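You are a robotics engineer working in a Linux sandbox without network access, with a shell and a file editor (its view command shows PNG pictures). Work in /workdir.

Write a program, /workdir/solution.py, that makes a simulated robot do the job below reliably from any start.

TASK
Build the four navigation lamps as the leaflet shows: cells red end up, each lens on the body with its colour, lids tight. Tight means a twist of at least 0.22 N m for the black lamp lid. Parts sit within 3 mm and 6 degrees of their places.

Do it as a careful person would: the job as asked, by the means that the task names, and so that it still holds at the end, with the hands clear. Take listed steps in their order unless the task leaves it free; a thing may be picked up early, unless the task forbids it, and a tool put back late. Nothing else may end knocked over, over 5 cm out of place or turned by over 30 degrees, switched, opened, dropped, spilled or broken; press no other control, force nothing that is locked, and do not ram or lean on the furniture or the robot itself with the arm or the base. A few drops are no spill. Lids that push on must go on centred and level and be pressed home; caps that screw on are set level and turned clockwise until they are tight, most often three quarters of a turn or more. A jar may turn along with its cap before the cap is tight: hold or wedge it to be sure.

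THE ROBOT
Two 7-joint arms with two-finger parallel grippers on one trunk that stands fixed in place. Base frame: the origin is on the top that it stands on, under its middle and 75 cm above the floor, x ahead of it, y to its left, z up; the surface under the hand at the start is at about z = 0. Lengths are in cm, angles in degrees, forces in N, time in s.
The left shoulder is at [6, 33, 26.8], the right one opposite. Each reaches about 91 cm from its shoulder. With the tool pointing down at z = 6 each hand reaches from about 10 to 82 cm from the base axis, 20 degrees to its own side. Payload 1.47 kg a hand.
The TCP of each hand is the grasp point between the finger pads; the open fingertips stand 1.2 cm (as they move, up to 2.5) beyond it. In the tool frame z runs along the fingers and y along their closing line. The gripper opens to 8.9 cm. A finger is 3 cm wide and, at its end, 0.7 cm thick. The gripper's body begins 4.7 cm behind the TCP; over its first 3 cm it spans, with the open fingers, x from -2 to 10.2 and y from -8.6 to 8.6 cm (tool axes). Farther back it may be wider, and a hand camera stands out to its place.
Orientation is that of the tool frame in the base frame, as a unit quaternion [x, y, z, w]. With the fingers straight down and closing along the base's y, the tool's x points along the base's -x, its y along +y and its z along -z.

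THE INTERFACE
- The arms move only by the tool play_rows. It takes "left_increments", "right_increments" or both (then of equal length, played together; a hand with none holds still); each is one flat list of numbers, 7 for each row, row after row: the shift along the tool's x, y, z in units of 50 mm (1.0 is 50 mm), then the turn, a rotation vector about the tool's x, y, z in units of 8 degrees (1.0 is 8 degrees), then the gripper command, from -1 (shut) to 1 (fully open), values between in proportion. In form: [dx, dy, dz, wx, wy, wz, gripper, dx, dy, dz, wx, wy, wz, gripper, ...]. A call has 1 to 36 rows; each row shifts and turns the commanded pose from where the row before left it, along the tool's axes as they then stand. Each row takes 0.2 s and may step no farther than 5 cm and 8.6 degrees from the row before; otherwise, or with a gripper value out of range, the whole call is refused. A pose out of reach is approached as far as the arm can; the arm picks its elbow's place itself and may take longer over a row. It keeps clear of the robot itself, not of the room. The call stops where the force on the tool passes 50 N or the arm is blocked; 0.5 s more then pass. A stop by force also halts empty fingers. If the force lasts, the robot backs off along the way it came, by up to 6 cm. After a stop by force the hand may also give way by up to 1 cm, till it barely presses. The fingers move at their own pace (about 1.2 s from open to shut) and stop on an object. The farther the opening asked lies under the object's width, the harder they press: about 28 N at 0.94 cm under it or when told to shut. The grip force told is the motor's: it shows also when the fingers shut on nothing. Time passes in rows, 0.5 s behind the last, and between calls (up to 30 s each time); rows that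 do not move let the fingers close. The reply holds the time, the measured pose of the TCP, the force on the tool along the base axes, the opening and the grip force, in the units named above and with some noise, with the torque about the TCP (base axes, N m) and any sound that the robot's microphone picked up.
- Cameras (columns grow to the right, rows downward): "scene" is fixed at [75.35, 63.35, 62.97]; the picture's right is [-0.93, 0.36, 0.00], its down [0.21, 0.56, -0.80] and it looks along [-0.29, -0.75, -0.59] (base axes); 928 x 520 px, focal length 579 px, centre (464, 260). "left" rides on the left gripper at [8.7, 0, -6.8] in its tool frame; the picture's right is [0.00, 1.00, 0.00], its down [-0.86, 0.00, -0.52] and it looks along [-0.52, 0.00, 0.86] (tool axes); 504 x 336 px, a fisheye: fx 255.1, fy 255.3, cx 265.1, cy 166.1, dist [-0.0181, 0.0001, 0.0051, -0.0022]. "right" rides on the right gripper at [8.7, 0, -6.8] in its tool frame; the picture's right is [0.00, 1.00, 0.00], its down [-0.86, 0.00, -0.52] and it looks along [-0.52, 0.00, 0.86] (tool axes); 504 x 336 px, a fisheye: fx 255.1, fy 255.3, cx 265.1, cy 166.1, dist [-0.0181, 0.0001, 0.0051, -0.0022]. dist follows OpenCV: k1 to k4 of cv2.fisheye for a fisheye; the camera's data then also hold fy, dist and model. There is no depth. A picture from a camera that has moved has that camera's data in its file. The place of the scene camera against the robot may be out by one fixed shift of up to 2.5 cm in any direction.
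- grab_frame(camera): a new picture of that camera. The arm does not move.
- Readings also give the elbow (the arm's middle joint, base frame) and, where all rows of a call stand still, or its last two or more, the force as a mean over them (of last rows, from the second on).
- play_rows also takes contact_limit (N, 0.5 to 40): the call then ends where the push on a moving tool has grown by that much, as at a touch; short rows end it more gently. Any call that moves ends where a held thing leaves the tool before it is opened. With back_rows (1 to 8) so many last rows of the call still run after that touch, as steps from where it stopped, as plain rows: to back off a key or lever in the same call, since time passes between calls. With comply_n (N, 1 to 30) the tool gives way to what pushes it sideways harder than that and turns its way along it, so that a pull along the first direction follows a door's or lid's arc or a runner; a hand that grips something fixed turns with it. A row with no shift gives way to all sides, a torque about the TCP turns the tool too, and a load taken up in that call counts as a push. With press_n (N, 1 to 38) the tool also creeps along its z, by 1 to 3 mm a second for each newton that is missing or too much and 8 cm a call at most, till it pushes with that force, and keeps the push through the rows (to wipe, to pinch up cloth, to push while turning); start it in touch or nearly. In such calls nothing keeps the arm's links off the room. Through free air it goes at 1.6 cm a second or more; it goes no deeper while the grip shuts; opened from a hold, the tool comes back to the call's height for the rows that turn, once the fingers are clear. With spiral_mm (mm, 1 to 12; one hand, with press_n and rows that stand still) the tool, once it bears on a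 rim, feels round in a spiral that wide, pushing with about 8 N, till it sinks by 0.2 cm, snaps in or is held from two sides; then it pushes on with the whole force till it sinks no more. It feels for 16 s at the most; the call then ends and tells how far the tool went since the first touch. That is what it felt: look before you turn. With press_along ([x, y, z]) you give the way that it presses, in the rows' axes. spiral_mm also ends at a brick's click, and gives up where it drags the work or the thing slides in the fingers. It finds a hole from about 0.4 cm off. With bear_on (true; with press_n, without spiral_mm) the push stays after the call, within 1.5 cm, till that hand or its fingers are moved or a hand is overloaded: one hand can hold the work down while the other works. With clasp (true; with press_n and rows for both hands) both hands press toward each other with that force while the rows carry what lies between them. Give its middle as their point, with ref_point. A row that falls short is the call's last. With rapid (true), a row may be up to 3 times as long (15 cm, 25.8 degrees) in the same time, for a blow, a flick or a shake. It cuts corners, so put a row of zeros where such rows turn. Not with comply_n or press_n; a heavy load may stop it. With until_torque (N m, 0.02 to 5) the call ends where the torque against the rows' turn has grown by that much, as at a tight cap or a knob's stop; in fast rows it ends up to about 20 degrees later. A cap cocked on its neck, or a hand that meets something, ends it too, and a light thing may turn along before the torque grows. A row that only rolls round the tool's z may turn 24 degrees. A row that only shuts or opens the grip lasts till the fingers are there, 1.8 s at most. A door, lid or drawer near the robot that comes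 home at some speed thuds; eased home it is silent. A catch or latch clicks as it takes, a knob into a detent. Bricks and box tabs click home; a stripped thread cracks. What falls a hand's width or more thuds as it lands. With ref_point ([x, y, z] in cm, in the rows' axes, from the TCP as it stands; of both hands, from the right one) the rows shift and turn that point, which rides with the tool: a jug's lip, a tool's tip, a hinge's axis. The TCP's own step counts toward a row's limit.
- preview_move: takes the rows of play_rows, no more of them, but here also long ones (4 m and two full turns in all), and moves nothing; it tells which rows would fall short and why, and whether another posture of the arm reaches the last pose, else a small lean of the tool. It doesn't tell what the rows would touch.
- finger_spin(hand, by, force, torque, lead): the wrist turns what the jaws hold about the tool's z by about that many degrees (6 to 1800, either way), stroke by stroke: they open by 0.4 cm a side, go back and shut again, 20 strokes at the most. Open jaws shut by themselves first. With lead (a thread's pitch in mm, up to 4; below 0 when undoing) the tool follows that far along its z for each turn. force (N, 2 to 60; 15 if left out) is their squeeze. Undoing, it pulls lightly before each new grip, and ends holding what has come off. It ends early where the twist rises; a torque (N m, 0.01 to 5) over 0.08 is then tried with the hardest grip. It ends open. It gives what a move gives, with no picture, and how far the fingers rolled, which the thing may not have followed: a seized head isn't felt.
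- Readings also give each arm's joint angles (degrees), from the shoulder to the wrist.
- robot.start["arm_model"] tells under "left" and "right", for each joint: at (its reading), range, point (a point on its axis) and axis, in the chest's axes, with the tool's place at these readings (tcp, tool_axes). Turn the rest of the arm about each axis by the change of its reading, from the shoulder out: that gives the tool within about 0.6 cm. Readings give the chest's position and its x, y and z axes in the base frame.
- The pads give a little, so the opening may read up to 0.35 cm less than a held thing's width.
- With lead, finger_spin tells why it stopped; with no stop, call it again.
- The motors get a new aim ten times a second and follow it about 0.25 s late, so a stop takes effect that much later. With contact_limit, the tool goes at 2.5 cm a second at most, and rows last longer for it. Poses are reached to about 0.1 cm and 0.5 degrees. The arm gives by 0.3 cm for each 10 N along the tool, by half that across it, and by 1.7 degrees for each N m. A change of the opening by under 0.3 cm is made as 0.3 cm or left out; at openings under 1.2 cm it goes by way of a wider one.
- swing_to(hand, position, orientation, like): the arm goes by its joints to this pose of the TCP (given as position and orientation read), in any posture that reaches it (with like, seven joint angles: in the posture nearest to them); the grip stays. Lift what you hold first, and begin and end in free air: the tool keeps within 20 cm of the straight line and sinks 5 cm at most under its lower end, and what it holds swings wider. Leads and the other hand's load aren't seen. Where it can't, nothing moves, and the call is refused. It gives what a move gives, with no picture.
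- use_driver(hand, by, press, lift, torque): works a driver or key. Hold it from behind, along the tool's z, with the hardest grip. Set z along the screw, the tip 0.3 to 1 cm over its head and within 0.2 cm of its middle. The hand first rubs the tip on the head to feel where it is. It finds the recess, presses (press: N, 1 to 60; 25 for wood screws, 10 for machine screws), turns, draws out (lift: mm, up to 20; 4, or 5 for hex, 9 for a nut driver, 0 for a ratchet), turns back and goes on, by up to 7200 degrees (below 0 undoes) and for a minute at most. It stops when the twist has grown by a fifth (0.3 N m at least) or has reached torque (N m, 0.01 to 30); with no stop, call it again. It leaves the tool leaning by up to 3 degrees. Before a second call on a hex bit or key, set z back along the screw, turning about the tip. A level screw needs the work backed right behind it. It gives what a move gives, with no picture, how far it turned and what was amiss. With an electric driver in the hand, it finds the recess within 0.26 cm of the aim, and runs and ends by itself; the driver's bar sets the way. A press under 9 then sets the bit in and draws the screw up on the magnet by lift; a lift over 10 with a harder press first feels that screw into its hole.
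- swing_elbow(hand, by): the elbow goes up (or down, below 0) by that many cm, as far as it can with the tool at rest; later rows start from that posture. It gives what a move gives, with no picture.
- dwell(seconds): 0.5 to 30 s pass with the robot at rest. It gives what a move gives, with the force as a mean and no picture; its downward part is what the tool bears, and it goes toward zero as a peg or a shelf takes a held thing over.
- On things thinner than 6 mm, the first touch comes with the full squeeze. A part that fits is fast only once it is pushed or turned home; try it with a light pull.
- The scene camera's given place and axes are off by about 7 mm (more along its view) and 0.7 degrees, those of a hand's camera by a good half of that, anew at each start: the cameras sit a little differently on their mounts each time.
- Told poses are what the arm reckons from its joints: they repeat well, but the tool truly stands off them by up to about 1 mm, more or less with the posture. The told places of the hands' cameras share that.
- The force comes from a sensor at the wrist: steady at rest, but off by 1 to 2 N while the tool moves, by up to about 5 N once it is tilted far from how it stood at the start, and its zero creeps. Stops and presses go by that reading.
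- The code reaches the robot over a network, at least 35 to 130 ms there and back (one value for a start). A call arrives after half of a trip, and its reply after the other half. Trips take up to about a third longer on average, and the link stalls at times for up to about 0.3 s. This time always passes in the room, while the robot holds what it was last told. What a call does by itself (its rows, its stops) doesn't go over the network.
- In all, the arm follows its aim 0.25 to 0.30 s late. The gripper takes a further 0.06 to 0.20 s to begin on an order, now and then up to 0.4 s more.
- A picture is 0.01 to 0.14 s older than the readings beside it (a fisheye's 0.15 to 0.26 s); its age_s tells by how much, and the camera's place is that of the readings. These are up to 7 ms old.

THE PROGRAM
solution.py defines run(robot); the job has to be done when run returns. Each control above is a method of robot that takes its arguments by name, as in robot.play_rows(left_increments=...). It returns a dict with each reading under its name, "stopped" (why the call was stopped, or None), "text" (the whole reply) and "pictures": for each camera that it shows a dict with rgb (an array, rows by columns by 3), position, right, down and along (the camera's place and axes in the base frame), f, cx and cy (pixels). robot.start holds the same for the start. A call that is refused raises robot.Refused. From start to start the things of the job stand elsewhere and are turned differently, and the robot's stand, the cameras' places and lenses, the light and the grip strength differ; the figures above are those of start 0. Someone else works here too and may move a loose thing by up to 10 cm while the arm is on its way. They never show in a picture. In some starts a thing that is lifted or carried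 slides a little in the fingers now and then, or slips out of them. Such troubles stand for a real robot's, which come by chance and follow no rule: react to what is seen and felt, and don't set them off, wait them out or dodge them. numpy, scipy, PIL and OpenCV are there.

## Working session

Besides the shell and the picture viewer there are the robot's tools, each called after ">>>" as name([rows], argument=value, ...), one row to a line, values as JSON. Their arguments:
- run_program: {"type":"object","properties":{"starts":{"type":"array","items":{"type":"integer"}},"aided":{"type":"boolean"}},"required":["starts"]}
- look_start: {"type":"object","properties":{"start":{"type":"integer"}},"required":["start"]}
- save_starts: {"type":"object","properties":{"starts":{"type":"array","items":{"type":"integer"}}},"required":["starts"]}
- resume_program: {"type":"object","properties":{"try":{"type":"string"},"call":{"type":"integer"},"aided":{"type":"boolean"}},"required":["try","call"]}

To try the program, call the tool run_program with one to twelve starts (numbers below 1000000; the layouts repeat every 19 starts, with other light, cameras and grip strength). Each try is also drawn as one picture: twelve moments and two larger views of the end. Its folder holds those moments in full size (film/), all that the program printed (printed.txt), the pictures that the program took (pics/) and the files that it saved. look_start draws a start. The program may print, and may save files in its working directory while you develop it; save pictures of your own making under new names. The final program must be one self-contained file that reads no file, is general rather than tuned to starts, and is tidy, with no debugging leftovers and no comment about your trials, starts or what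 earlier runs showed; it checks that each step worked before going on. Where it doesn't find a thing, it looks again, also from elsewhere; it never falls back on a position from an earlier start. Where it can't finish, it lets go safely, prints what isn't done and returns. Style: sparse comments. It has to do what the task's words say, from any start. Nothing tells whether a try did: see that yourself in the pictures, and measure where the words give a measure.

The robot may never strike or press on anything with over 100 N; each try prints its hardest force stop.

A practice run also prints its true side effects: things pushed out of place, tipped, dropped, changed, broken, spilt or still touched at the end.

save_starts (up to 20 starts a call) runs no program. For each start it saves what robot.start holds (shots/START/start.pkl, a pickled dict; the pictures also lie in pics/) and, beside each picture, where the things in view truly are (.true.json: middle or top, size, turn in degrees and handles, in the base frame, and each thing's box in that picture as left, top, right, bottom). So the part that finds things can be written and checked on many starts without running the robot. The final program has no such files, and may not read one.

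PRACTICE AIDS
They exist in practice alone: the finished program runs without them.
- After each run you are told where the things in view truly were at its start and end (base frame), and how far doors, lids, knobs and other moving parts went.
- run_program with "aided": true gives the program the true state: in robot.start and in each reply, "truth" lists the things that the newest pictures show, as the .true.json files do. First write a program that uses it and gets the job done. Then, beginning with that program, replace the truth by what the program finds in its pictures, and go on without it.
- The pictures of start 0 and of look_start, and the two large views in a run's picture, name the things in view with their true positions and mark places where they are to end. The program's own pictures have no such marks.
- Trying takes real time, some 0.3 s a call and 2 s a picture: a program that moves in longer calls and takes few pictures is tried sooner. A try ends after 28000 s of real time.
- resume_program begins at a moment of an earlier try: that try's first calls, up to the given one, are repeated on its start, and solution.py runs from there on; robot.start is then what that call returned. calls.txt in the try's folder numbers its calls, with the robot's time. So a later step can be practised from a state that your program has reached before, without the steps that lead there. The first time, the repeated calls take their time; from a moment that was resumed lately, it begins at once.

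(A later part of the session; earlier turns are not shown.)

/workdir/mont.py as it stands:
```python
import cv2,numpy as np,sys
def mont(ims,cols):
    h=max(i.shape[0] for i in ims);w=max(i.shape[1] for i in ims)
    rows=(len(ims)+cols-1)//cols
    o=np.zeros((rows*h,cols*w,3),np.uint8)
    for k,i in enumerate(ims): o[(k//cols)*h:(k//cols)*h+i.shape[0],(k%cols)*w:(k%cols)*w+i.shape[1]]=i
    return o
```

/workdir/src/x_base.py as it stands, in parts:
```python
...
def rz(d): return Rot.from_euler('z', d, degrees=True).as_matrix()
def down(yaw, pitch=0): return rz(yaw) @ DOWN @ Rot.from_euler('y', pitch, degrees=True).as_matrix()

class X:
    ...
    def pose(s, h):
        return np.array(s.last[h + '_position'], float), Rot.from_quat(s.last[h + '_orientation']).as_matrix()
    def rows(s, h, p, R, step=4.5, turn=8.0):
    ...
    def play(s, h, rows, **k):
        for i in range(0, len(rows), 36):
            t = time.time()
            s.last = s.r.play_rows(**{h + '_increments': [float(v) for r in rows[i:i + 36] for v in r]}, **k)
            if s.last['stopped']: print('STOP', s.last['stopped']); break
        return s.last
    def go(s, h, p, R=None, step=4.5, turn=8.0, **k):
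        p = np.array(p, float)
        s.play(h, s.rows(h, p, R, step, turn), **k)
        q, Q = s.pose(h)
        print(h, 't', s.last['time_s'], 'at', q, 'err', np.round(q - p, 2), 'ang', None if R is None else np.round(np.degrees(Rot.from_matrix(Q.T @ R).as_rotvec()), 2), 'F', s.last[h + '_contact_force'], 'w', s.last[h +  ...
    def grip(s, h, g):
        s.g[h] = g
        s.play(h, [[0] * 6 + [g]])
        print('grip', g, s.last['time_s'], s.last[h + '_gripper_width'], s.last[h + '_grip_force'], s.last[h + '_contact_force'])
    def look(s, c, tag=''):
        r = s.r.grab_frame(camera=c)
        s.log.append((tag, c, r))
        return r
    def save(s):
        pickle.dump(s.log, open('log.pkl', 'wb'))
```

View /workdir/v/a.png

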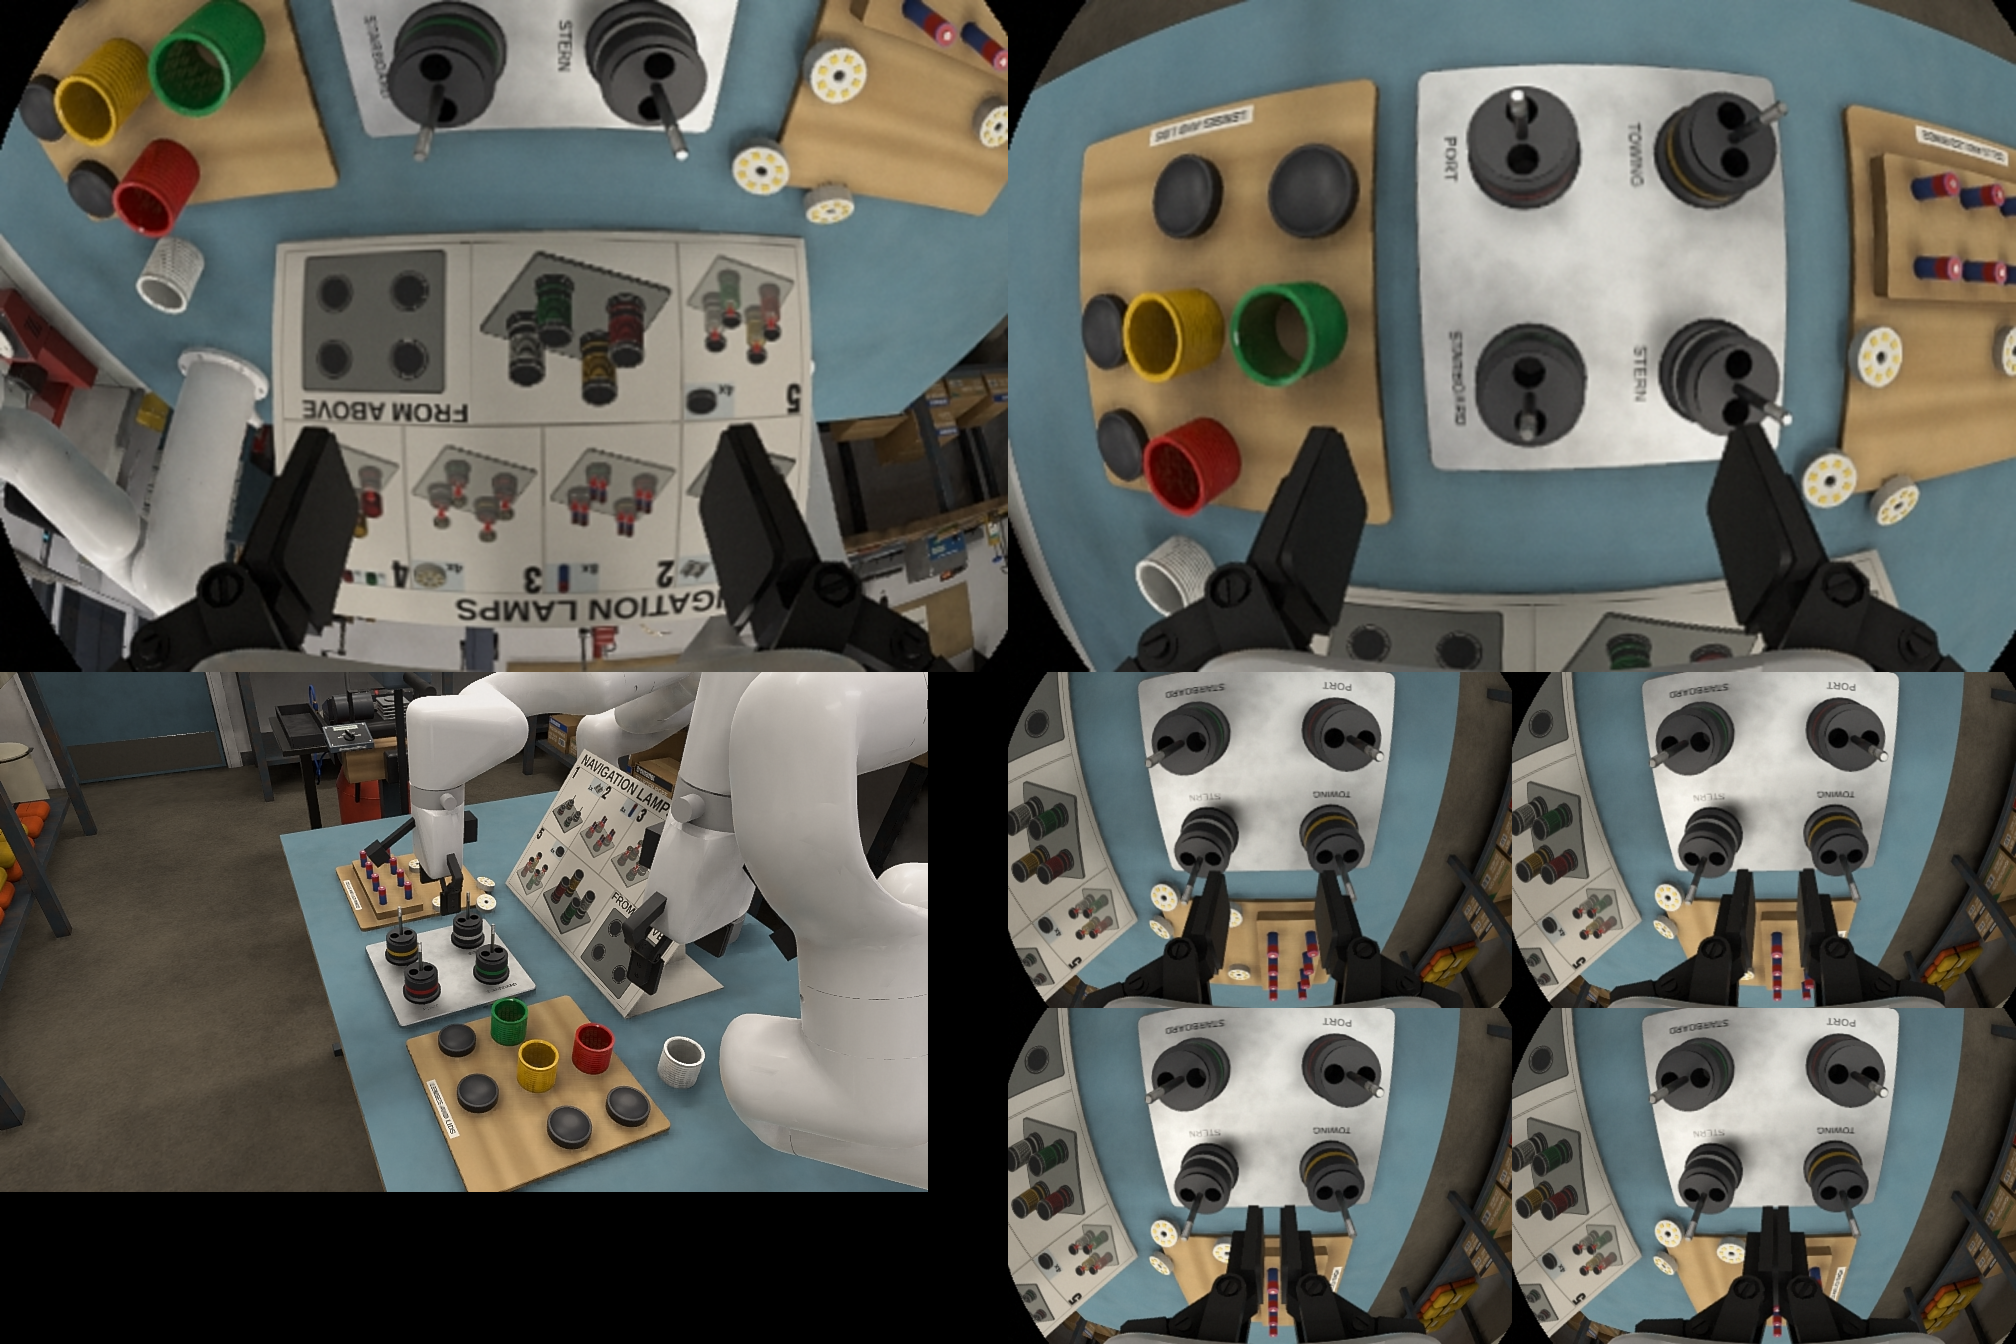

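```bash
cd /workdir
cat > dev.py <<'E'
import numpy as np, cv2, pickle
from scipy.spatial.transform import Rotation as Rot
from mont import mont
class V:
    def __init__(s,pic,cal=np.zeros(6)):
        s.rgb=pic['rgb']; s.p0=np.array(pic['position'],float)
        R=np.c_[pic['right'],pic['down'],pic['along']]; u,_,vt=np.linalg.svd(R); s.R0=u@vt
        s.f=np.array([pic['f'],pic.get('fy',pic['f'])]); s.c=np.array([pic['cx'],pic['cy']]); s.k=pic.get('dist'); s.set(cal)
    def set(s,cal):
        s.p=s.p0+s.R0@cal[:3]; s.R=s.R0@Rot.from_rotvec(cal[3:6]).as_matrix()
    def proj(s,P):
        q=(P-s.p)@s.R
        if s.k is None: return q[...,:2]/q[...,2:]*s.f+s.c
        r=np.hypot(q[...,0],q[...,1])+1e-12; t=np.arctan2(r,q[...,2]); t2=t*t; k=s.k
        d=t*(1+t2*(k[0]+t2*(k[1]+t2*(k[2]+t2*k[3]))))
        return q[...,:2]*(d/r)[...,None]*s.f+s.c
    def ortho(s,x0,x1,y0,y1,z,res=20):
        X,Y=np.meshgrid(np.arange(x0,x1,1/res),np.arange(y0,y1,1/res),indexing='ij')
        uv=s.proj(np.stack([X,Y,np.full_like(X,z)],-1)).astype(np.float32)
        return cv2.remap(s.rgb,uv[...,0],uv[...,1],cv2.INTER_CUBIC)
def load(run,cam=None):
    return [(t,c,r['pictures'][c]) for t,c,r in pickle.load(open(run+'/log.pkl','rb')) if cam in (None,c)]
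E
python3 -c "
from dev import *
L=load('runs/003_start0','right')
o=[]
for i in [0,1,2,5,7,9]:
    v=V(L[i][2]); m=v.ortho(37.6,61.6,-18.2,5.8,5.0,20)[:,:,::-1].copy()
    m=(255*(m/255.)**.6).astype(np.uint8)
    for k in range(0,480,40): m[k,::4]=(0,0,255); m[::4,k]=(0,0,255)
    o.append(m)
cv2.imwrite('v/a.png',mont(o,3))
"
```

```text
(no output)
```

View /workdir/v/a.png

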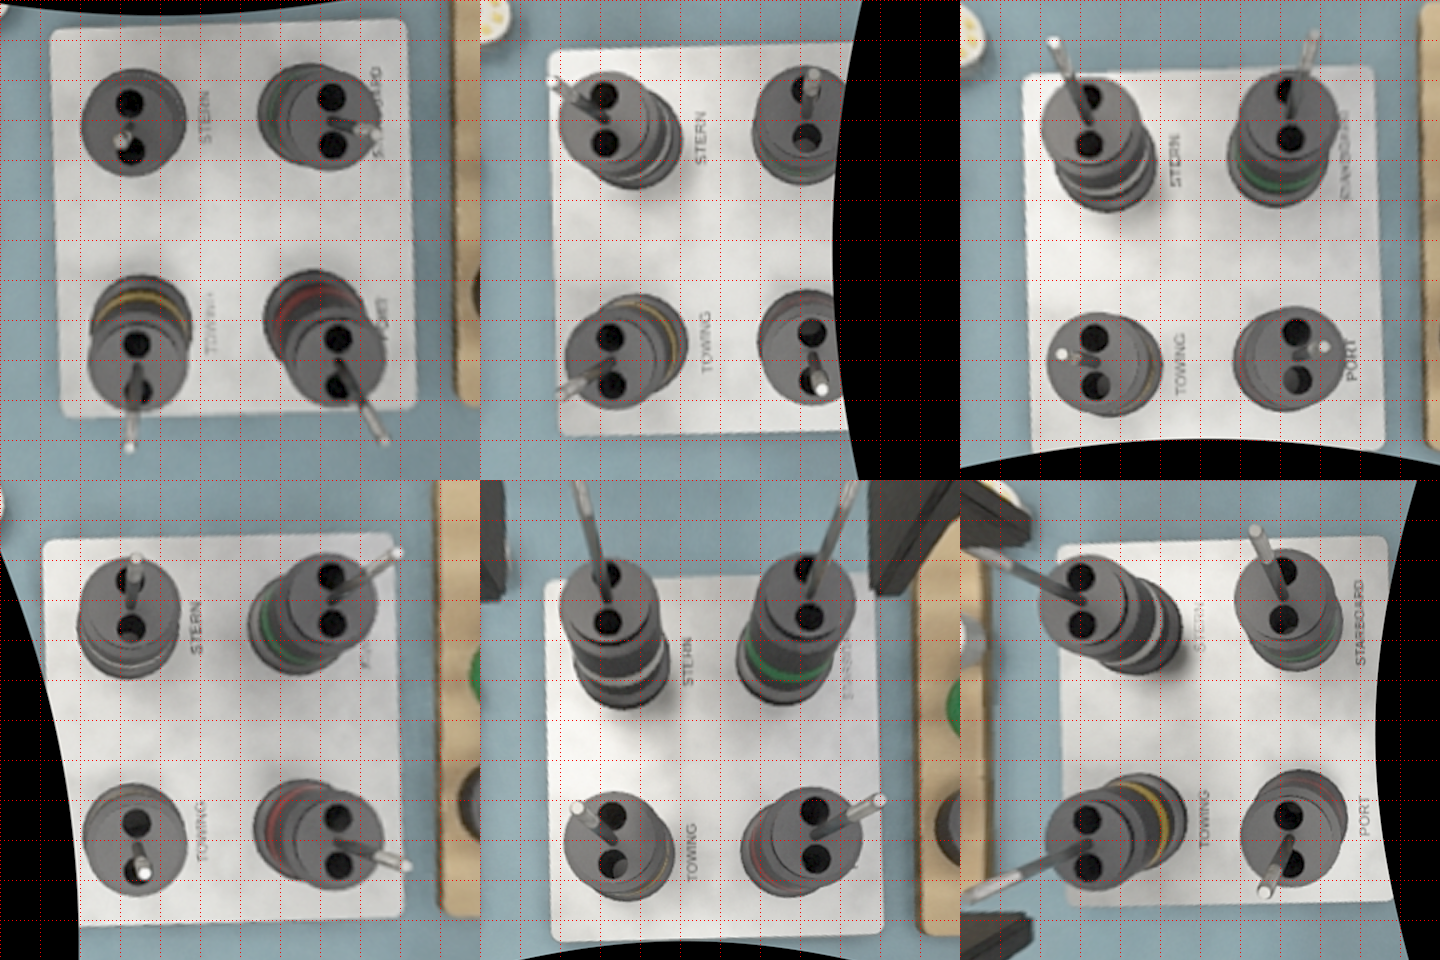

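```bash
cd /workdir; cat >> dev.py <<'E'
from scipy.optimize import least_squares
from scipy.ndimage import gaussian_filter1d
def samp(img,uv):
    sh=uv.shape[:-1]; uv=uv.reshape(-1,1,2).astype(np.float32)
    from scipy.ndimage import map_coordinates
    return map_coordinates(img,[uv[:,0,1],uv[:,0,0]],order=1,mode='nearest').reshape(sh)
def edge(v,img,P,T,O,reach,sign):
    uv=v.proj(P); t=v.proj(P+.01*T)-uv; n=np.c_[t[:,1],-t[:,0]]; n/=np.linalg.norm(n,axis=1)[:,None]+1e-12
    n*=np.sign(((v.proj(P+.01*O)-uv)*n).sum(1))[:,None]
    s=np.arange(-reach-2,reach+2.01,.25)
    pr=samp(img,uv[:,None]+s[None,:,None]*n[:,None]); g=gaussian_filter1d(pr,2.5,axis=1,order=1)*4
    g=np.abs(g) if sign==0 else g*sign
    k=8+np.argmax(g[:,8:-8],1); i=np.arange(len(k))
    a,b,c=g[i,k-1],g[i,k],g[i,k+1]; ok=(b>a)&(b>c)
    d=s[k]+.25*np.clip(.5*(a-c)/(a-2*b+c-1e-9),-1,1)
    ok&=(uv[:,0]>30)&(uv[:,0]<498)&(uv[:,1]>4)&(uv[:,1]<210)
    return uv+d[:,None]*n,n,b*ok
def circ(c,r,n=24):
    a=np.arange(n)*2*np.pi/n; o=np.c_[np.cos(a),np.sin(a),0*a]
    return c+r*o,np.c_[-o[:,1],o[:,0],0*a],o
E
cat > fit1.py <<'E'
from dev import *
L=load('runs/003_start0','right')[:11]+load('runs/002_start0','right')[3:7]
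vs=[V(l[2]) for l in L]
for v in vs: v.g=v.rgb.astype(np.float32).mean(2)
def wells(q):
    R=Rot.from_euler('z',q[9],degrees=True).as_matrix()
    return [q[6:9]+R@np.array([sx*q[10]+w*q[12],sy*q[11],0]) for sx in(-1,1) for sy in(-1,1) for w in(-1,1)]
def model(q):
    c=[circ(w,q[13]) for w in wells(q)]
    return [np.concatenate([x[i] for x in c]) for i in range(3)]
q=np.r_[np.zeros(6),49.6,-6.2,5.0,1.5,6,5,1.2,.73,np.zeros(3*len(vs))]
for it,reach in enumerate([6,5,4,3,2,2,1.5,1.5]):
    P,T,O=model(q); M=[]
    for i,v in enumerate(vs):
        v.set(q[:6]); M.append(edge(v,v.g,P+q[14+3*i:17+3*i],T,O,reach,1))
    def res(q):
        P=model(q)[0]; r=[]
        for i,(v,(m,n,s)) in enumerate(zip(vs,M)):
            v.set(q[:6]); k=s>5
            r.append(((v.proj(P[k]+q[14+3*i:17+3*i])-m[k])*n[k]).sum(1))
        r.append(q[14:]/.03*1.0)
        return np.concatenate(r)
    q=least_squares(res,q,loss='cauchy',f_scale=max(.3,reach/6)).x
    r=res(q); print(len(r),np.median(np.abs(r)).round(3),q[:3].round(3),np.degrees(q[3:6]).round(2),q[6:14].round(3))
print(q[14:].reshape(-1,3).round(3))
pickle.dump(q,open('v/q0.pkl','wb'))
E
python3 fit1.py
```

```text
2003 0.559 [ 0.084 -0.052 -0.394] [-0.2  -0.14  0.46] [49.682 -6.64   5.449  1.037  6.048  5.012  1.21   0.692]
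2177 0.186 [ 0.086 -0.15  -0.473] [-0.5  -0.08  0.43] [49.691 -6.666  5.491  1.061  6.032  5.022  1.192  0.729]
2224 0.158 [ 0.121 -0.168 -0.472] [-0.57 -0.14  0.43] [49.69  -6.677  5.522  1.041  6.023  5.016  1.189  0.731]
2205 0.147 [ 0.116 -0.191 -0.514] [-0.6  -0.14  0.44] [49.685 -6.673  5.426  1.04   6.049  5.039  1.192  0.734]
2146 0.138 [ 0.117 -0.194 -0.513] [-0.61 -0.13  0.44] [49.683 -6.672  5.421  1.034  6.05   5.039  1.191  0.733]
2139 0.139 [ 0.116 -0.19  -0.512] [-0.6  -0.13  0.44] [49.684 -6.672  5.422  1.034  6.049  5.039  1.191  0.733]
2086 0.133 [ 0.118 -0.192 -0.51 ] [-0.6  -0.14  0.44] [49.684 -6.672  5.422  1.033  6.048  5.038  1.19   0.733]
2087 0.133 [ 0.118 -0.192 -0.51 ] [-0.6  -0.14  0.44] [49.684 -6.672  5.422  1.033  6.048  5.038  1.19   0.733]
[[ 0.035  0.287 -0.   ]
 [-0.063  0.07   0.001]
 [-0.008 -0.014  0.002]
 [ 0.001  0.001 -0.001]
 [ 0.003  0.004 -0.002]
 [-0.015 -0.003 -0.001]
 [ 0.003  0.017  0.121]
 [ 0.019 -0.094  0.077]
 [-0.005 -0.     0.071]
 [ 0.058  0.66   0.88 ]
 [ 0.043  0.976 -0.   ]
 [ 0.126  0.003  0.001]
 [-0.    -0.005  0.091]
 [-0.104 -0.004 -0.02 ]
 [-0.045  0.002  0.101]]
```

```bash
cd /workdir; python3 - <<'E'
s=open('src/x_base.py').read()
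s=s.replace("s.play(h, s.rows(h, p, R, step, turn), **k)","s.play(h, s.rows(h, p, R, step, turn) + ([] if k else [[0]*6+[s.g[h]]]*2), **k)")
s=s.replace(", s.last[h + '_joint angles'])",", np.round(s.last[h + '_joint angles']).astype(int), s.last[h+'_elbow'])")
open('src/x_base.py','w').write(s)
E
cat > src/x3.py <<'E'
def run(robot):
    x = X(robot)
    x.go('left', [45, 35, 28], down(90))
    for p,R in [([54,-8,22],down(0)),([50,-12,20],down(-90)),([46,-6,20],down(-180)),([44,-6,18],down(-180,25)),([50,-2,20],down(-260)),([52,-8,15],down(-240)),
                ([50,-8,15],down(-180)),([50,-8,15],down(-130,20)),([50,-8,15],down(-90)),([54,-8,16],down(-40,-20)),([50,-12,16],down(-90,-25))]:
        x.go('right',p,R); x.look('right','rack')
    for p,R in [([48,-30,16],down(-90)),([48,-30,12],down(-180)),([42,-26,10],down(-180)),([36,-25,8],down(-180)),([44,-24,6],down(-150)),([50,-26.5,9],down(-180)),([50,-26.5,6.5],down(-180))]:
        x.go('right',p,R); x.look('right','cells')
    x.go('right',[50,-30,25],down(-180)); x.go('right',[45,-40,25],down(-90))
    for p,R in [([50,-2,20],down(90)),([46,-6,20],down(180)),([44,-6,18],down(180,25)),([50,-8,20],down(260)),([50,-8,15],down(130,20)),([52,-6,15],down(40,-20))]:
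        x.go('left',p,R); x.look('left','rack')
    for p,R in [([48,20,18],down(90)),([44,22,16],down(180)),([46,28,8],down(180)),([34,26,10],down(180)),([46,22,10],down(120,-25)),([50,15,10],down(90))]:
        x.go('left',p,R); x.look('left','lens')
    x.save()
E
cat src/x_base.py src/x3.py > solution.py
```

```text
(no output)
```

>>> run_program(starts=[0])

```text
start 0: the program ran to its end; ended at 88 s after 63 calls; force stops 0; side effects: none; picture: runs/004_start0/film.png
truly, at the start (base frame, cm): lamp rack middle [49.6, -6.2, 5.5], turned -179.0 degrees; blue cell middle [55.0, -41.5, 3.4], turned 90.0 degrees; blue cell middle [55.0, -36.5, 3.4], turned 90.0 degrees; blue cell middle [55.0, -31.5, 3.4], turned 90.0 degrees; blue cell middle [55.0, -26.5, 3.4], turned 90.0 degrees; blue cell middle [50.0, -41.5, 3.4], turned 90.0 degrees; blue cell middle [50.0, -36.5, 3.4], turned 90.0 degrees; blue cell middle [50.0, -31.5, 3.4], turned 90.0 degrees; blue cell middle [50.0, -26.5, 3.4], turned 90.0 degrees; white led ring middle [44.2, -39.0, 1.6], turned 90.0 degrees; white led ring middle [44.3, -23.5, 1.6], turned -142.0 degrees; white led ring middle [33.5, -27.7, 1.2], turned 97.0 degrees; white led ring middle [36.2, -21.0, 1.2], turned 167.0 degrees; yellow lens middle [46.5, 20.0, 3.2], turned 90.0 degrees; white lens middle [27.7, 25.8, 2.3], turned -89.0 degrees; red lens middle [38.0, 20.0, 3.2], turned 90.0 degrees
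truly, at the end (base frame, cm): lamp rack middle [49.6, -6.2, 5.5], turned -179.0 degrees; blue cell middle [55.0, -41.5, 3.4], turned 90.0 degrees; blue cell middle [55.0, -36.5, 3.4], turned 90.0 degrees; blue cell middle [55.0, -31.5, 3.4], turned 90.0 degrees; blue cell middle [55.0, -26.5, 3.4], turned 90.0 degrees; blue cell middle [50.0, -41.5, 3.4], turned 90.0 degrees; blue cell middle [50.0, -36.5, 3.4], turned 90.0 degrees; blue cell middle [50.0, -31.5, 3.4], turned 90.0 degrees; blue cell middle [50.0, -26.5, 3.4], turned 90.0 degrees; white led ring middle [44.2, -39.0, 1.6], turned 90.0 degrees; white led ring middle [44.3, -23.5, 1.6], turned -142.0 degrees; white led ring middle [33.5, -27.7, 1.2], turned 97.0 degrees; white led ring middle [36.2, -21.0, 1.2], turned 167.0 degrees; yellow lens middle [46.5, 20.0, 3.2], turned 90.0 degrees; white lens middle [27.7, 25.8, 2.3], turned -89.0 degrees; red lens middle [38.0, 20.0, 3.2], turned 90.0 degrees
-0.23 -0.11] F [-0.2, -0.4, 0.1] w 8.89 [ 86  42 -82 129  52  57 -28] [12.7, -13.41, 48.19]
right t 47.6 at [ 50.08 -26.61   6.78] err [ 0.08 -0.11  0.28] ang [ 0.57 -0.11 -0.  ] F [-1.0, -1.5, 7.1] w 9.0 [ 83  43 -78 129  54  54 -29] [13.68, -13.01, 47.51]
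right t 49.8 at [ 49.94 -30.12  24.66] err [-0.06 -0.12 -0.34] ang [-0.57  0.11 -0.  ] F [-0.4, -0.2, 0.1] w 8.89 [  94   37 -106  118   37   77  -26] [9.8, -16.2, 51.09]
right t 53.2 at [ 45.1  -40.01  25.08] err [ 0.1  -0.01  0.08] ang [-0.24  0.08  0.16] F [-0.8, 0.0, 0.1] w 8.89 [ 112   24 -129  128   20   70 -117] [6.39, -23.0, 54.79]
left t 56.1 at [50.05 -2.01 20.04] err [ 0.05 -0.01  0.04] ang [ 0.24 -0.08  0.  ] F [0.0, 0.1, 0.0] w 8.89 [ 49  19 -12  97   5  64 -55] [16.51, 22.79, 52.7]
left t 59.7 at [46.01 -6.01 20.01] err [ 0.01 -0.01  0.01] ang [-0.   -0.11  0.23] F [0.1, 0.4, 0.0] w 8.89 [ 64  20 -22  98   8  64  39] [14.19, 21.01, 52.8]
left t 61.7 at [44.05 -5.97 18.02] err [0.05 0.03 0.02] ang [-0.14  0.18  0.09] F [0.0, 0.3, -0.2] w 8.89 [ 77   9 -27 121 -25  38  70] [10.4, 24.51, 55.01]
left t 65.0 at [49.99 -8.04 20.07] err [-0.01 -0.04  0.07] ang [ 0.07 -0.09 -0.3 ] F [0.0, 0.1, 0.2] w 8.89 [ 66  30 -30  85  16  69 113] [15.92, 17.11, 49.9]
left t 69.6 at [50.01 -8.02 14.98] err [ 0.01 -0.02 -0.02] ang [-0.14 -0.15  0.12] F [-0.2, 0.1, -0.1] w 8.89 [ 46  18  -4 114   8  28 -13] [16.0, 23.01, 52.99]
left t 73.4 at [51.96 -5.98 15.01] err [-0.04  0.02  0.01] ang [-0.28  0.09  0.3 ] F [0.1, 0.2, -0.2] w 8.89 [ 47  29   0  93 -24  59 -80] [18.8, 19.38, 50.01]
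left t 76.0 at [48.08 20.06 18.06] err [0.08 0.06 0.06] ang [0.24 0.08 0.  ] F [0.0, -0.1, 0.1] w 8.89 [ 27  -2 -10 128   0  55 -73] [10.0, 32.0, 56.31]
left t 79.6 at [44.07 21.91 16.03] err [ 0.07 -0.09  0.03] ang [ 0.11  0.11 -0.11] F [0.2, 0.0, 0.2] w 8.89 [ 21  -9  -5 138  -1  51  17] [6.81, 33.19, 56.59]
left t 81.3 at [45.97 28.15  8.05] err [-0.03  0.15  0.05] ang [-0.23 -0.23  0.11] F [0.1, -0.1, 0.1] w 8.89 [ 17   2 -10 142   0  36   7] [12.2, 32.11, 55.9]
left t 83.1 at [34.03 25.99  9.99] err [ 0.03 -0.01 -0.01] ang [ 0.11  0.23 -0.34] F [0.1, 0.1, 0.0] w 8.89 [ 22 -24  -9 163  -6  41  18] [-0.1, 36.4, 55.7]
left t 86.1 at [45.97 21.99 10.04] err [-0.03 -0.01  0.04] ang [ 0.18 -0.01  0.11] F [0.2, -0.1, 0.2] w 8.89 [ 29  15  -6 120 -14  66 -29] [17.3, 27.4, 53.79]
left t 88.3 at [50.04 15.02 10.02] err [0.04 0.02 0.02] ang [-0.24  0.41  0.16] F [-0.1, 0.2, 0.0] w 8.89 [ 23  11   0 126  -1  43 -67] [16.11, 28.79, 54.51]
```

```bash
cd /workdir; cat > fit1.py <<'E'
from dev import *
out={}
for cam in ['right','left']:
    L=[l for l in load('runs/004_start0',cam) if l[0]=='rack']
    vs=[V(l[2]) for l in L]
    for v in vs: v.g=v.rgb.astype(np.float32).mean(2)
    def wells(q):
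        R=Rot.from_euler('z',q[9],degrees=True).as_matrix()
        return [q[6:9]+R@np.array([sx*q[10]+w*q[12],sy*q[11],0]) for sx in(-1,1) for sy in(-1,1) for w in(-1,1)]
    def model(q):
        c=[circ(w,q[13]) for w in wells(q)]
        return [np.concatenate([x[i] for x in c]) for i in range(3)]
    q=np.r_[np.zeros(6),49.66,-6.66,5.2,1.0,6,5,1.2,.73,np.zeros(3*len(vs))]
    for it,reach in enumerate([6,5,4,3,2,2,1.5,1.5]):
        P,T,O=model(q); M=[]
        for i,v in enumerate(vs):
            v.set(q[:6]); M.append(edge(v,v.g,P+q[14+3*i:17+3*i],T,O,reach,1))
        def res(q):
            P=model(q)[0]; r=[]
            for i,(v,(m,n,s)) in enumerate(zip(vs,M)):
                v.set(q[:6]); k=s>4
                e=((v.proj(P[k]+q[14+3*i:17+3*i])-m[k])*n[k]).sum(1); c=max(.3,reach/6)
                r.append(np.sign(e)*c*np.sqrt(np.log1p((e/c)**2)))
            r.append(q[14:]/.02*.5)
            return np.concatenate(r)
        q=least_squares(res,q).x
    r=res(q); print(len(r),np.median(np.abs(r)).round(3),q[:3].round(3),np.degrees(q[3:6]).round(2),q[6:14].round(3))
    print(q[14:].reshape(-1,3).round(3)); out[cam]=q
pickle.dump(out,open('v/q0.pkl','wb'))
E
python3 fit1.py
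```

```text
1658 0.104 [ 0.156 -0.122 -0.415] [-0.53 -0.24  0.58] [49.686 -6.694  5.623  0.857  5.982  4.985  1.178  0.727]
[[-0.003  0.004  0.005]
 [-0.015  0.004 -0.008]
 [-0.001  0.005 -0.014]
 [-0.    -0.007  0.007]
 [ 0.004  0.008 -0.007]
 [ 0.003 -0.01   0.003]
 [ 0.005 -0.012  0.011]
 [-0.018 -0.001  0.01 ]
 [-0.006  0.001 -0.004]
 [ 0.027 -0.002 -0.012]
 [ 0.004  0.01   0.008]]
914 0.111 [ 0.252  0.169 -0.263] [-0.2   0.4  -0.01] [49.573 -6.662  5.632  0.893  5.997  4.994  1.18   0.712]
[[ 0.012  0.008 -0.008]
 [ 0.005  0.    -0.006]
 [-0.006  0.018 -0.003]
 [ 0.004 -0.012 -0.   ]
 [ 0.001 -0.018  0.007]
 [-0.015  0.004  0.01 ]]
```

```bash
cd /workdir; cat > prof.py <<'E'
from dev import *
Q=pickle.load(open('v/q0.pkl','rb'))
def views(cam,tag,run='runs/004_start0'): return [V(l[2],Q[cam][:6]) for l in load(run,cam) if l[0]==tag]
def draw(v,c,prof,S=6,half=60,gam=.6,lines=()):
    u=v.proj(np.array(c)+[0,0,np.mean([p[1] for p in prof])])
    M=np.array([[S,0,S*(half-u[0])],[0,S,S*(half-u[1])]])
    m=cv2.warpAffine(v.rgb,M,(2*half*S,2*half*S),flags=cv2.INTER_CUBIC)[:,:,::-1]
    m=(255*(m/255.)**gam).astype(np.uint8).copy()
    for r,z in prof:
        P=circ(np.array(c)+[0,0,z],r,36 if r>1 else 10)[0]
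        for p in v.proj(P)@M[:,:2].T+M[:,2]: cv2.circle(m,tuple(np.round(p).astype(int)),1,(0,255,255),-1)
    return m
if __name__=='__main__':
    vs=views('right','rack'); q=Q['right']; R=Rot.from_euler('z',q[9],degrees=True).as_matrix()
    B=lambda sx,sy:np.r_[q[6:8],0]+R@[6*sx,5*sy,0]
    prof=[(3.0,1.0),(2.6,2.6),(2.6,3.2),(2.6,5.2),(2.2,5.6),(.25,11),(.25,9.6)]
    cv2.imwrite('v/a.png',mont([draw(vs[6],B(-1,1),prof,5,64),draw(vs[8],B(1,-1),prof,5,64),draw(vs[9],B(1,-1),prof,5,64)],3))
E
python3 prof.py
```

```text
(no output)
```

View /workdir/v/a.png

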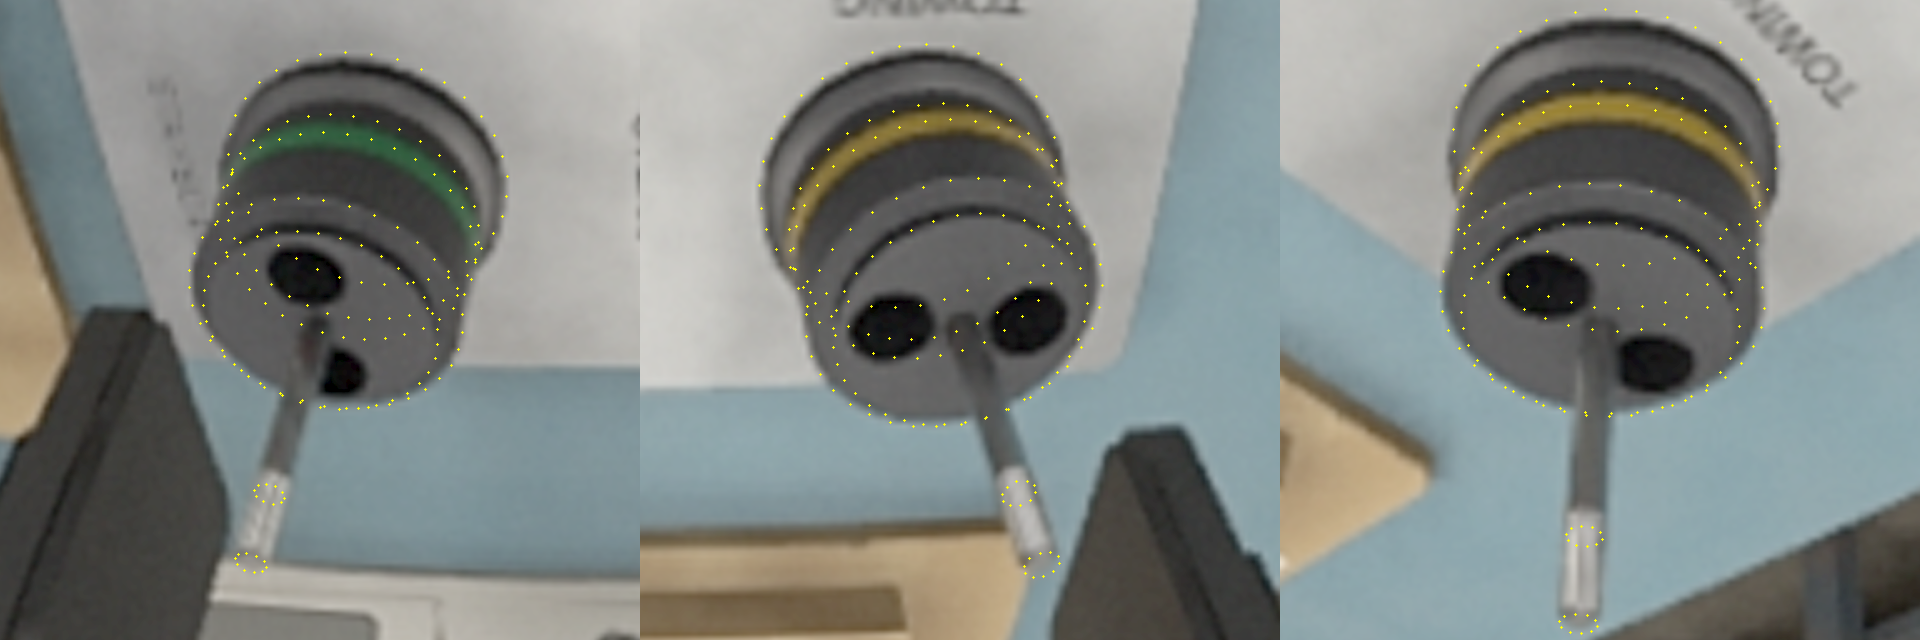

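```bash
cd /workdir; python3 -c "
from prof import *
vs=views('right','cells'); ls=views('left','lens')
o=[draw(vs[5],[50.05,-26.5,0],[(.7,5.9),(.28,5.95),(.7,4.3),(.7,2.4)],7,32,1),
draw(vs[4],[44.35,-23.5,0],[(1.9,2.2),(1.9,.9),(.35,2.2)],5,45,1),
draw(vs[3],[36.25,-21,0],[(1.9,1.85),(.35,1.85)],5,45,1),
draw(ls[2],[46.5,28.8,0],[(2.7,2.4),(2.7,.9)],5,45),
draw(ls[4],[46.5,20,0],[(2.6,5.5),(2.2,5.5),(2.6,.9)],3,75,1),
draw(ls[3],[27.7,25.8,0],[(2.6,4.6),(2.2,4.6),(2.6,0)],3,75,1),
draw(ls[5],[54.2,10.4,0],[(2.7,2.4),(2.7,.9)],5,45),
draw(ls[4],[46.5,11.2,0],[(2.6,5.5),(2.2,5.5),(2.6,.9)],3,75,1),
]
cv2.imwrite('v/a.png',mont(o,4))
"
```

```text
(no output)
```

View /workdir/v/a.png

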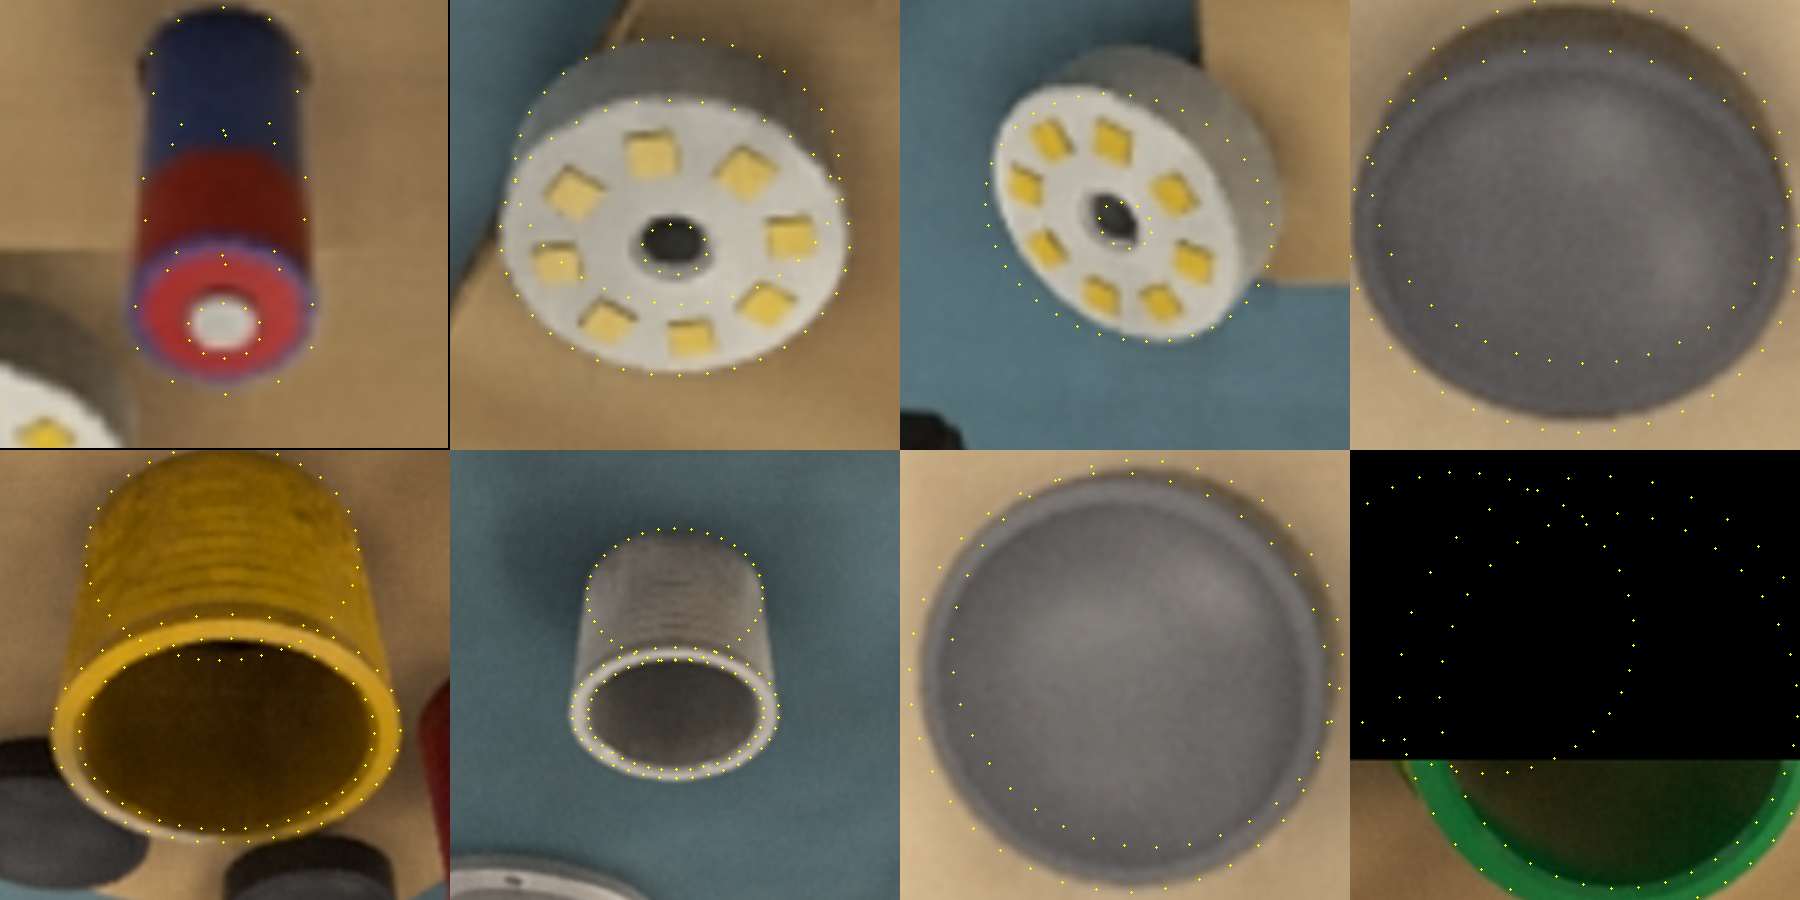

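```bash
cd /workdir; cat > src/x4.py <<'E'
G=lambda w: w/4.46-1
def run(robot):
    x = X(robot)
    def fine(h,p,R):
        for i in range(3):
            x.go(h,p,R)
            if np.linalg.norm((x.pose(h)[0]-p)[:2])<.04: break
    def tail(): print('   TEXT', [l for l in x.last['text'].split('\n') if not l.startswith(('left_','right_','chest','time'))])
    x.go('left', [45, 35, 28], down(180))
    a=np.radians(.87); u=np.array([np.cos(a),np.sin(a)]); w=np.array([-u[1],u[0]])
    B=np.array([49.686,-6.694])+6*u-5*w
    R=down(-180+.87)
    for s,c in [(-1,[50.05,-26.5]),(1,[55.05,-26.5])]:
        x.g['right']=G(3.2); x.go('right',[*c,20],R); x.go('right',[*c,11],R); x.look('right','cell_pre'); x.go('right',[*c,7.4],R); x.look('right','cell_at')
        x.grip('right',-1); x.look('right','cell_shut'); x.go('right',[*c,19],R); x.look('right','cell_up')
        p=B+s*1.18*u
        x.go('right',[*p,19],R); fine('right',[*p,12.6],R); x.look('right','cell_over')
        x.go('right',[*p,8.3],R,step=.5,contact_limit=5); tail(); x.look('right','cell_in')
        x.grip('right',G(2.6)); tail(); x.look('right','cell_free'); x.go('right',[*p,16],R); x.look('right','cell_done')
    c=[44.35,-23.5]
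    x.g['right']=G(5.5); x.go('right',[*c,16],R); x.go('right',[*c,7],R); x.look('right','ring_pre'); x.go('right',[*c,3.5],R,step=1,contact_limit=5)
    x.grip('right',-1); x.look('right','ring_shut'); x.go('right',[*c,16],R); x.look('right','ring_up')
    x.go('right',[*B,16],R); fine('right',[*B,14.1],R); x.look('right','ring_over')
    x.go('right',[*B,8.2],R,step=.5,contact_limit=5); tail(); x.look('right','ring_in')
    x.grip('right',G(5.2)); x.go('right',[*B,16],R); x.look('right','ring_done')
    x.go('right',[50,-35,25],R)
    B=np.array([49.573,-6.662])+6*u-5*w; R=down(180); c=[46.45,20]
    x.g['left']=G(6.8); x.go('left',[*c,20],R); x.go('left',[*c,10],R); x.look('left','lens_pre'); x.go('left',[*c,5.7],R,step=1,contact_limit=5)
    x.grip('left',-1); x.look('left','lens_shut'); x.go('left',[*c,18],R); x.look('left','lens_up')
    x.go('left',[*B,18],R); fine('left',[*B,13],R); x.look('left','lens_over')
    x.go('left',[*B,9.5],R,step=.5,contact_limit=6); tail(); x.look('left','lens_in')
    x.grip('left',G(6.8)); x.go('left',[*B,18],R); x.look('left','lens_done')
    c=[46.45,28.8]
    x.go('left',[*c,18],R); x.go('left',[*c,7],R); x.look('left','lid_pre'); x.go('left',[*c,3.5],R,step=1,contact_limit=5)
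    x.grip('left',-1); x.look('left','lid_shut'); x.go('left',[*c,18],R); x.look('left','lid_up')
    x.go('left',[*B,18],R); fine('left',[*B,14.5],R); x.look('left','lid_over'); r=x.look('scene','lid_over')
    for t in r['truth']:
        if 'lid' in t['name']: print(t)
    x.go('left',[*B,11],R,step=.5,contact_limit=4); tail(); x.look('left','lid_in')
    x.last=robot.finger_spin(hand='left',by=1500,force=30,torque=0.3,lead=1.0); print(x.last['text']); x.g['left']=G(6.2)
    x.look('left','lid_spun')
    x.go('left',[*B,18],R); x.look('left','lid_done'); r=x.look('scene','lid_done')
    for t in r['truth']: print(t['name'],t['centre'],t['size'],t['tilt'],t['foot_top_z'])
    x.save()
E
cat src/x_base.py src/x4.py > solution.py
```

```text
(no output)
```

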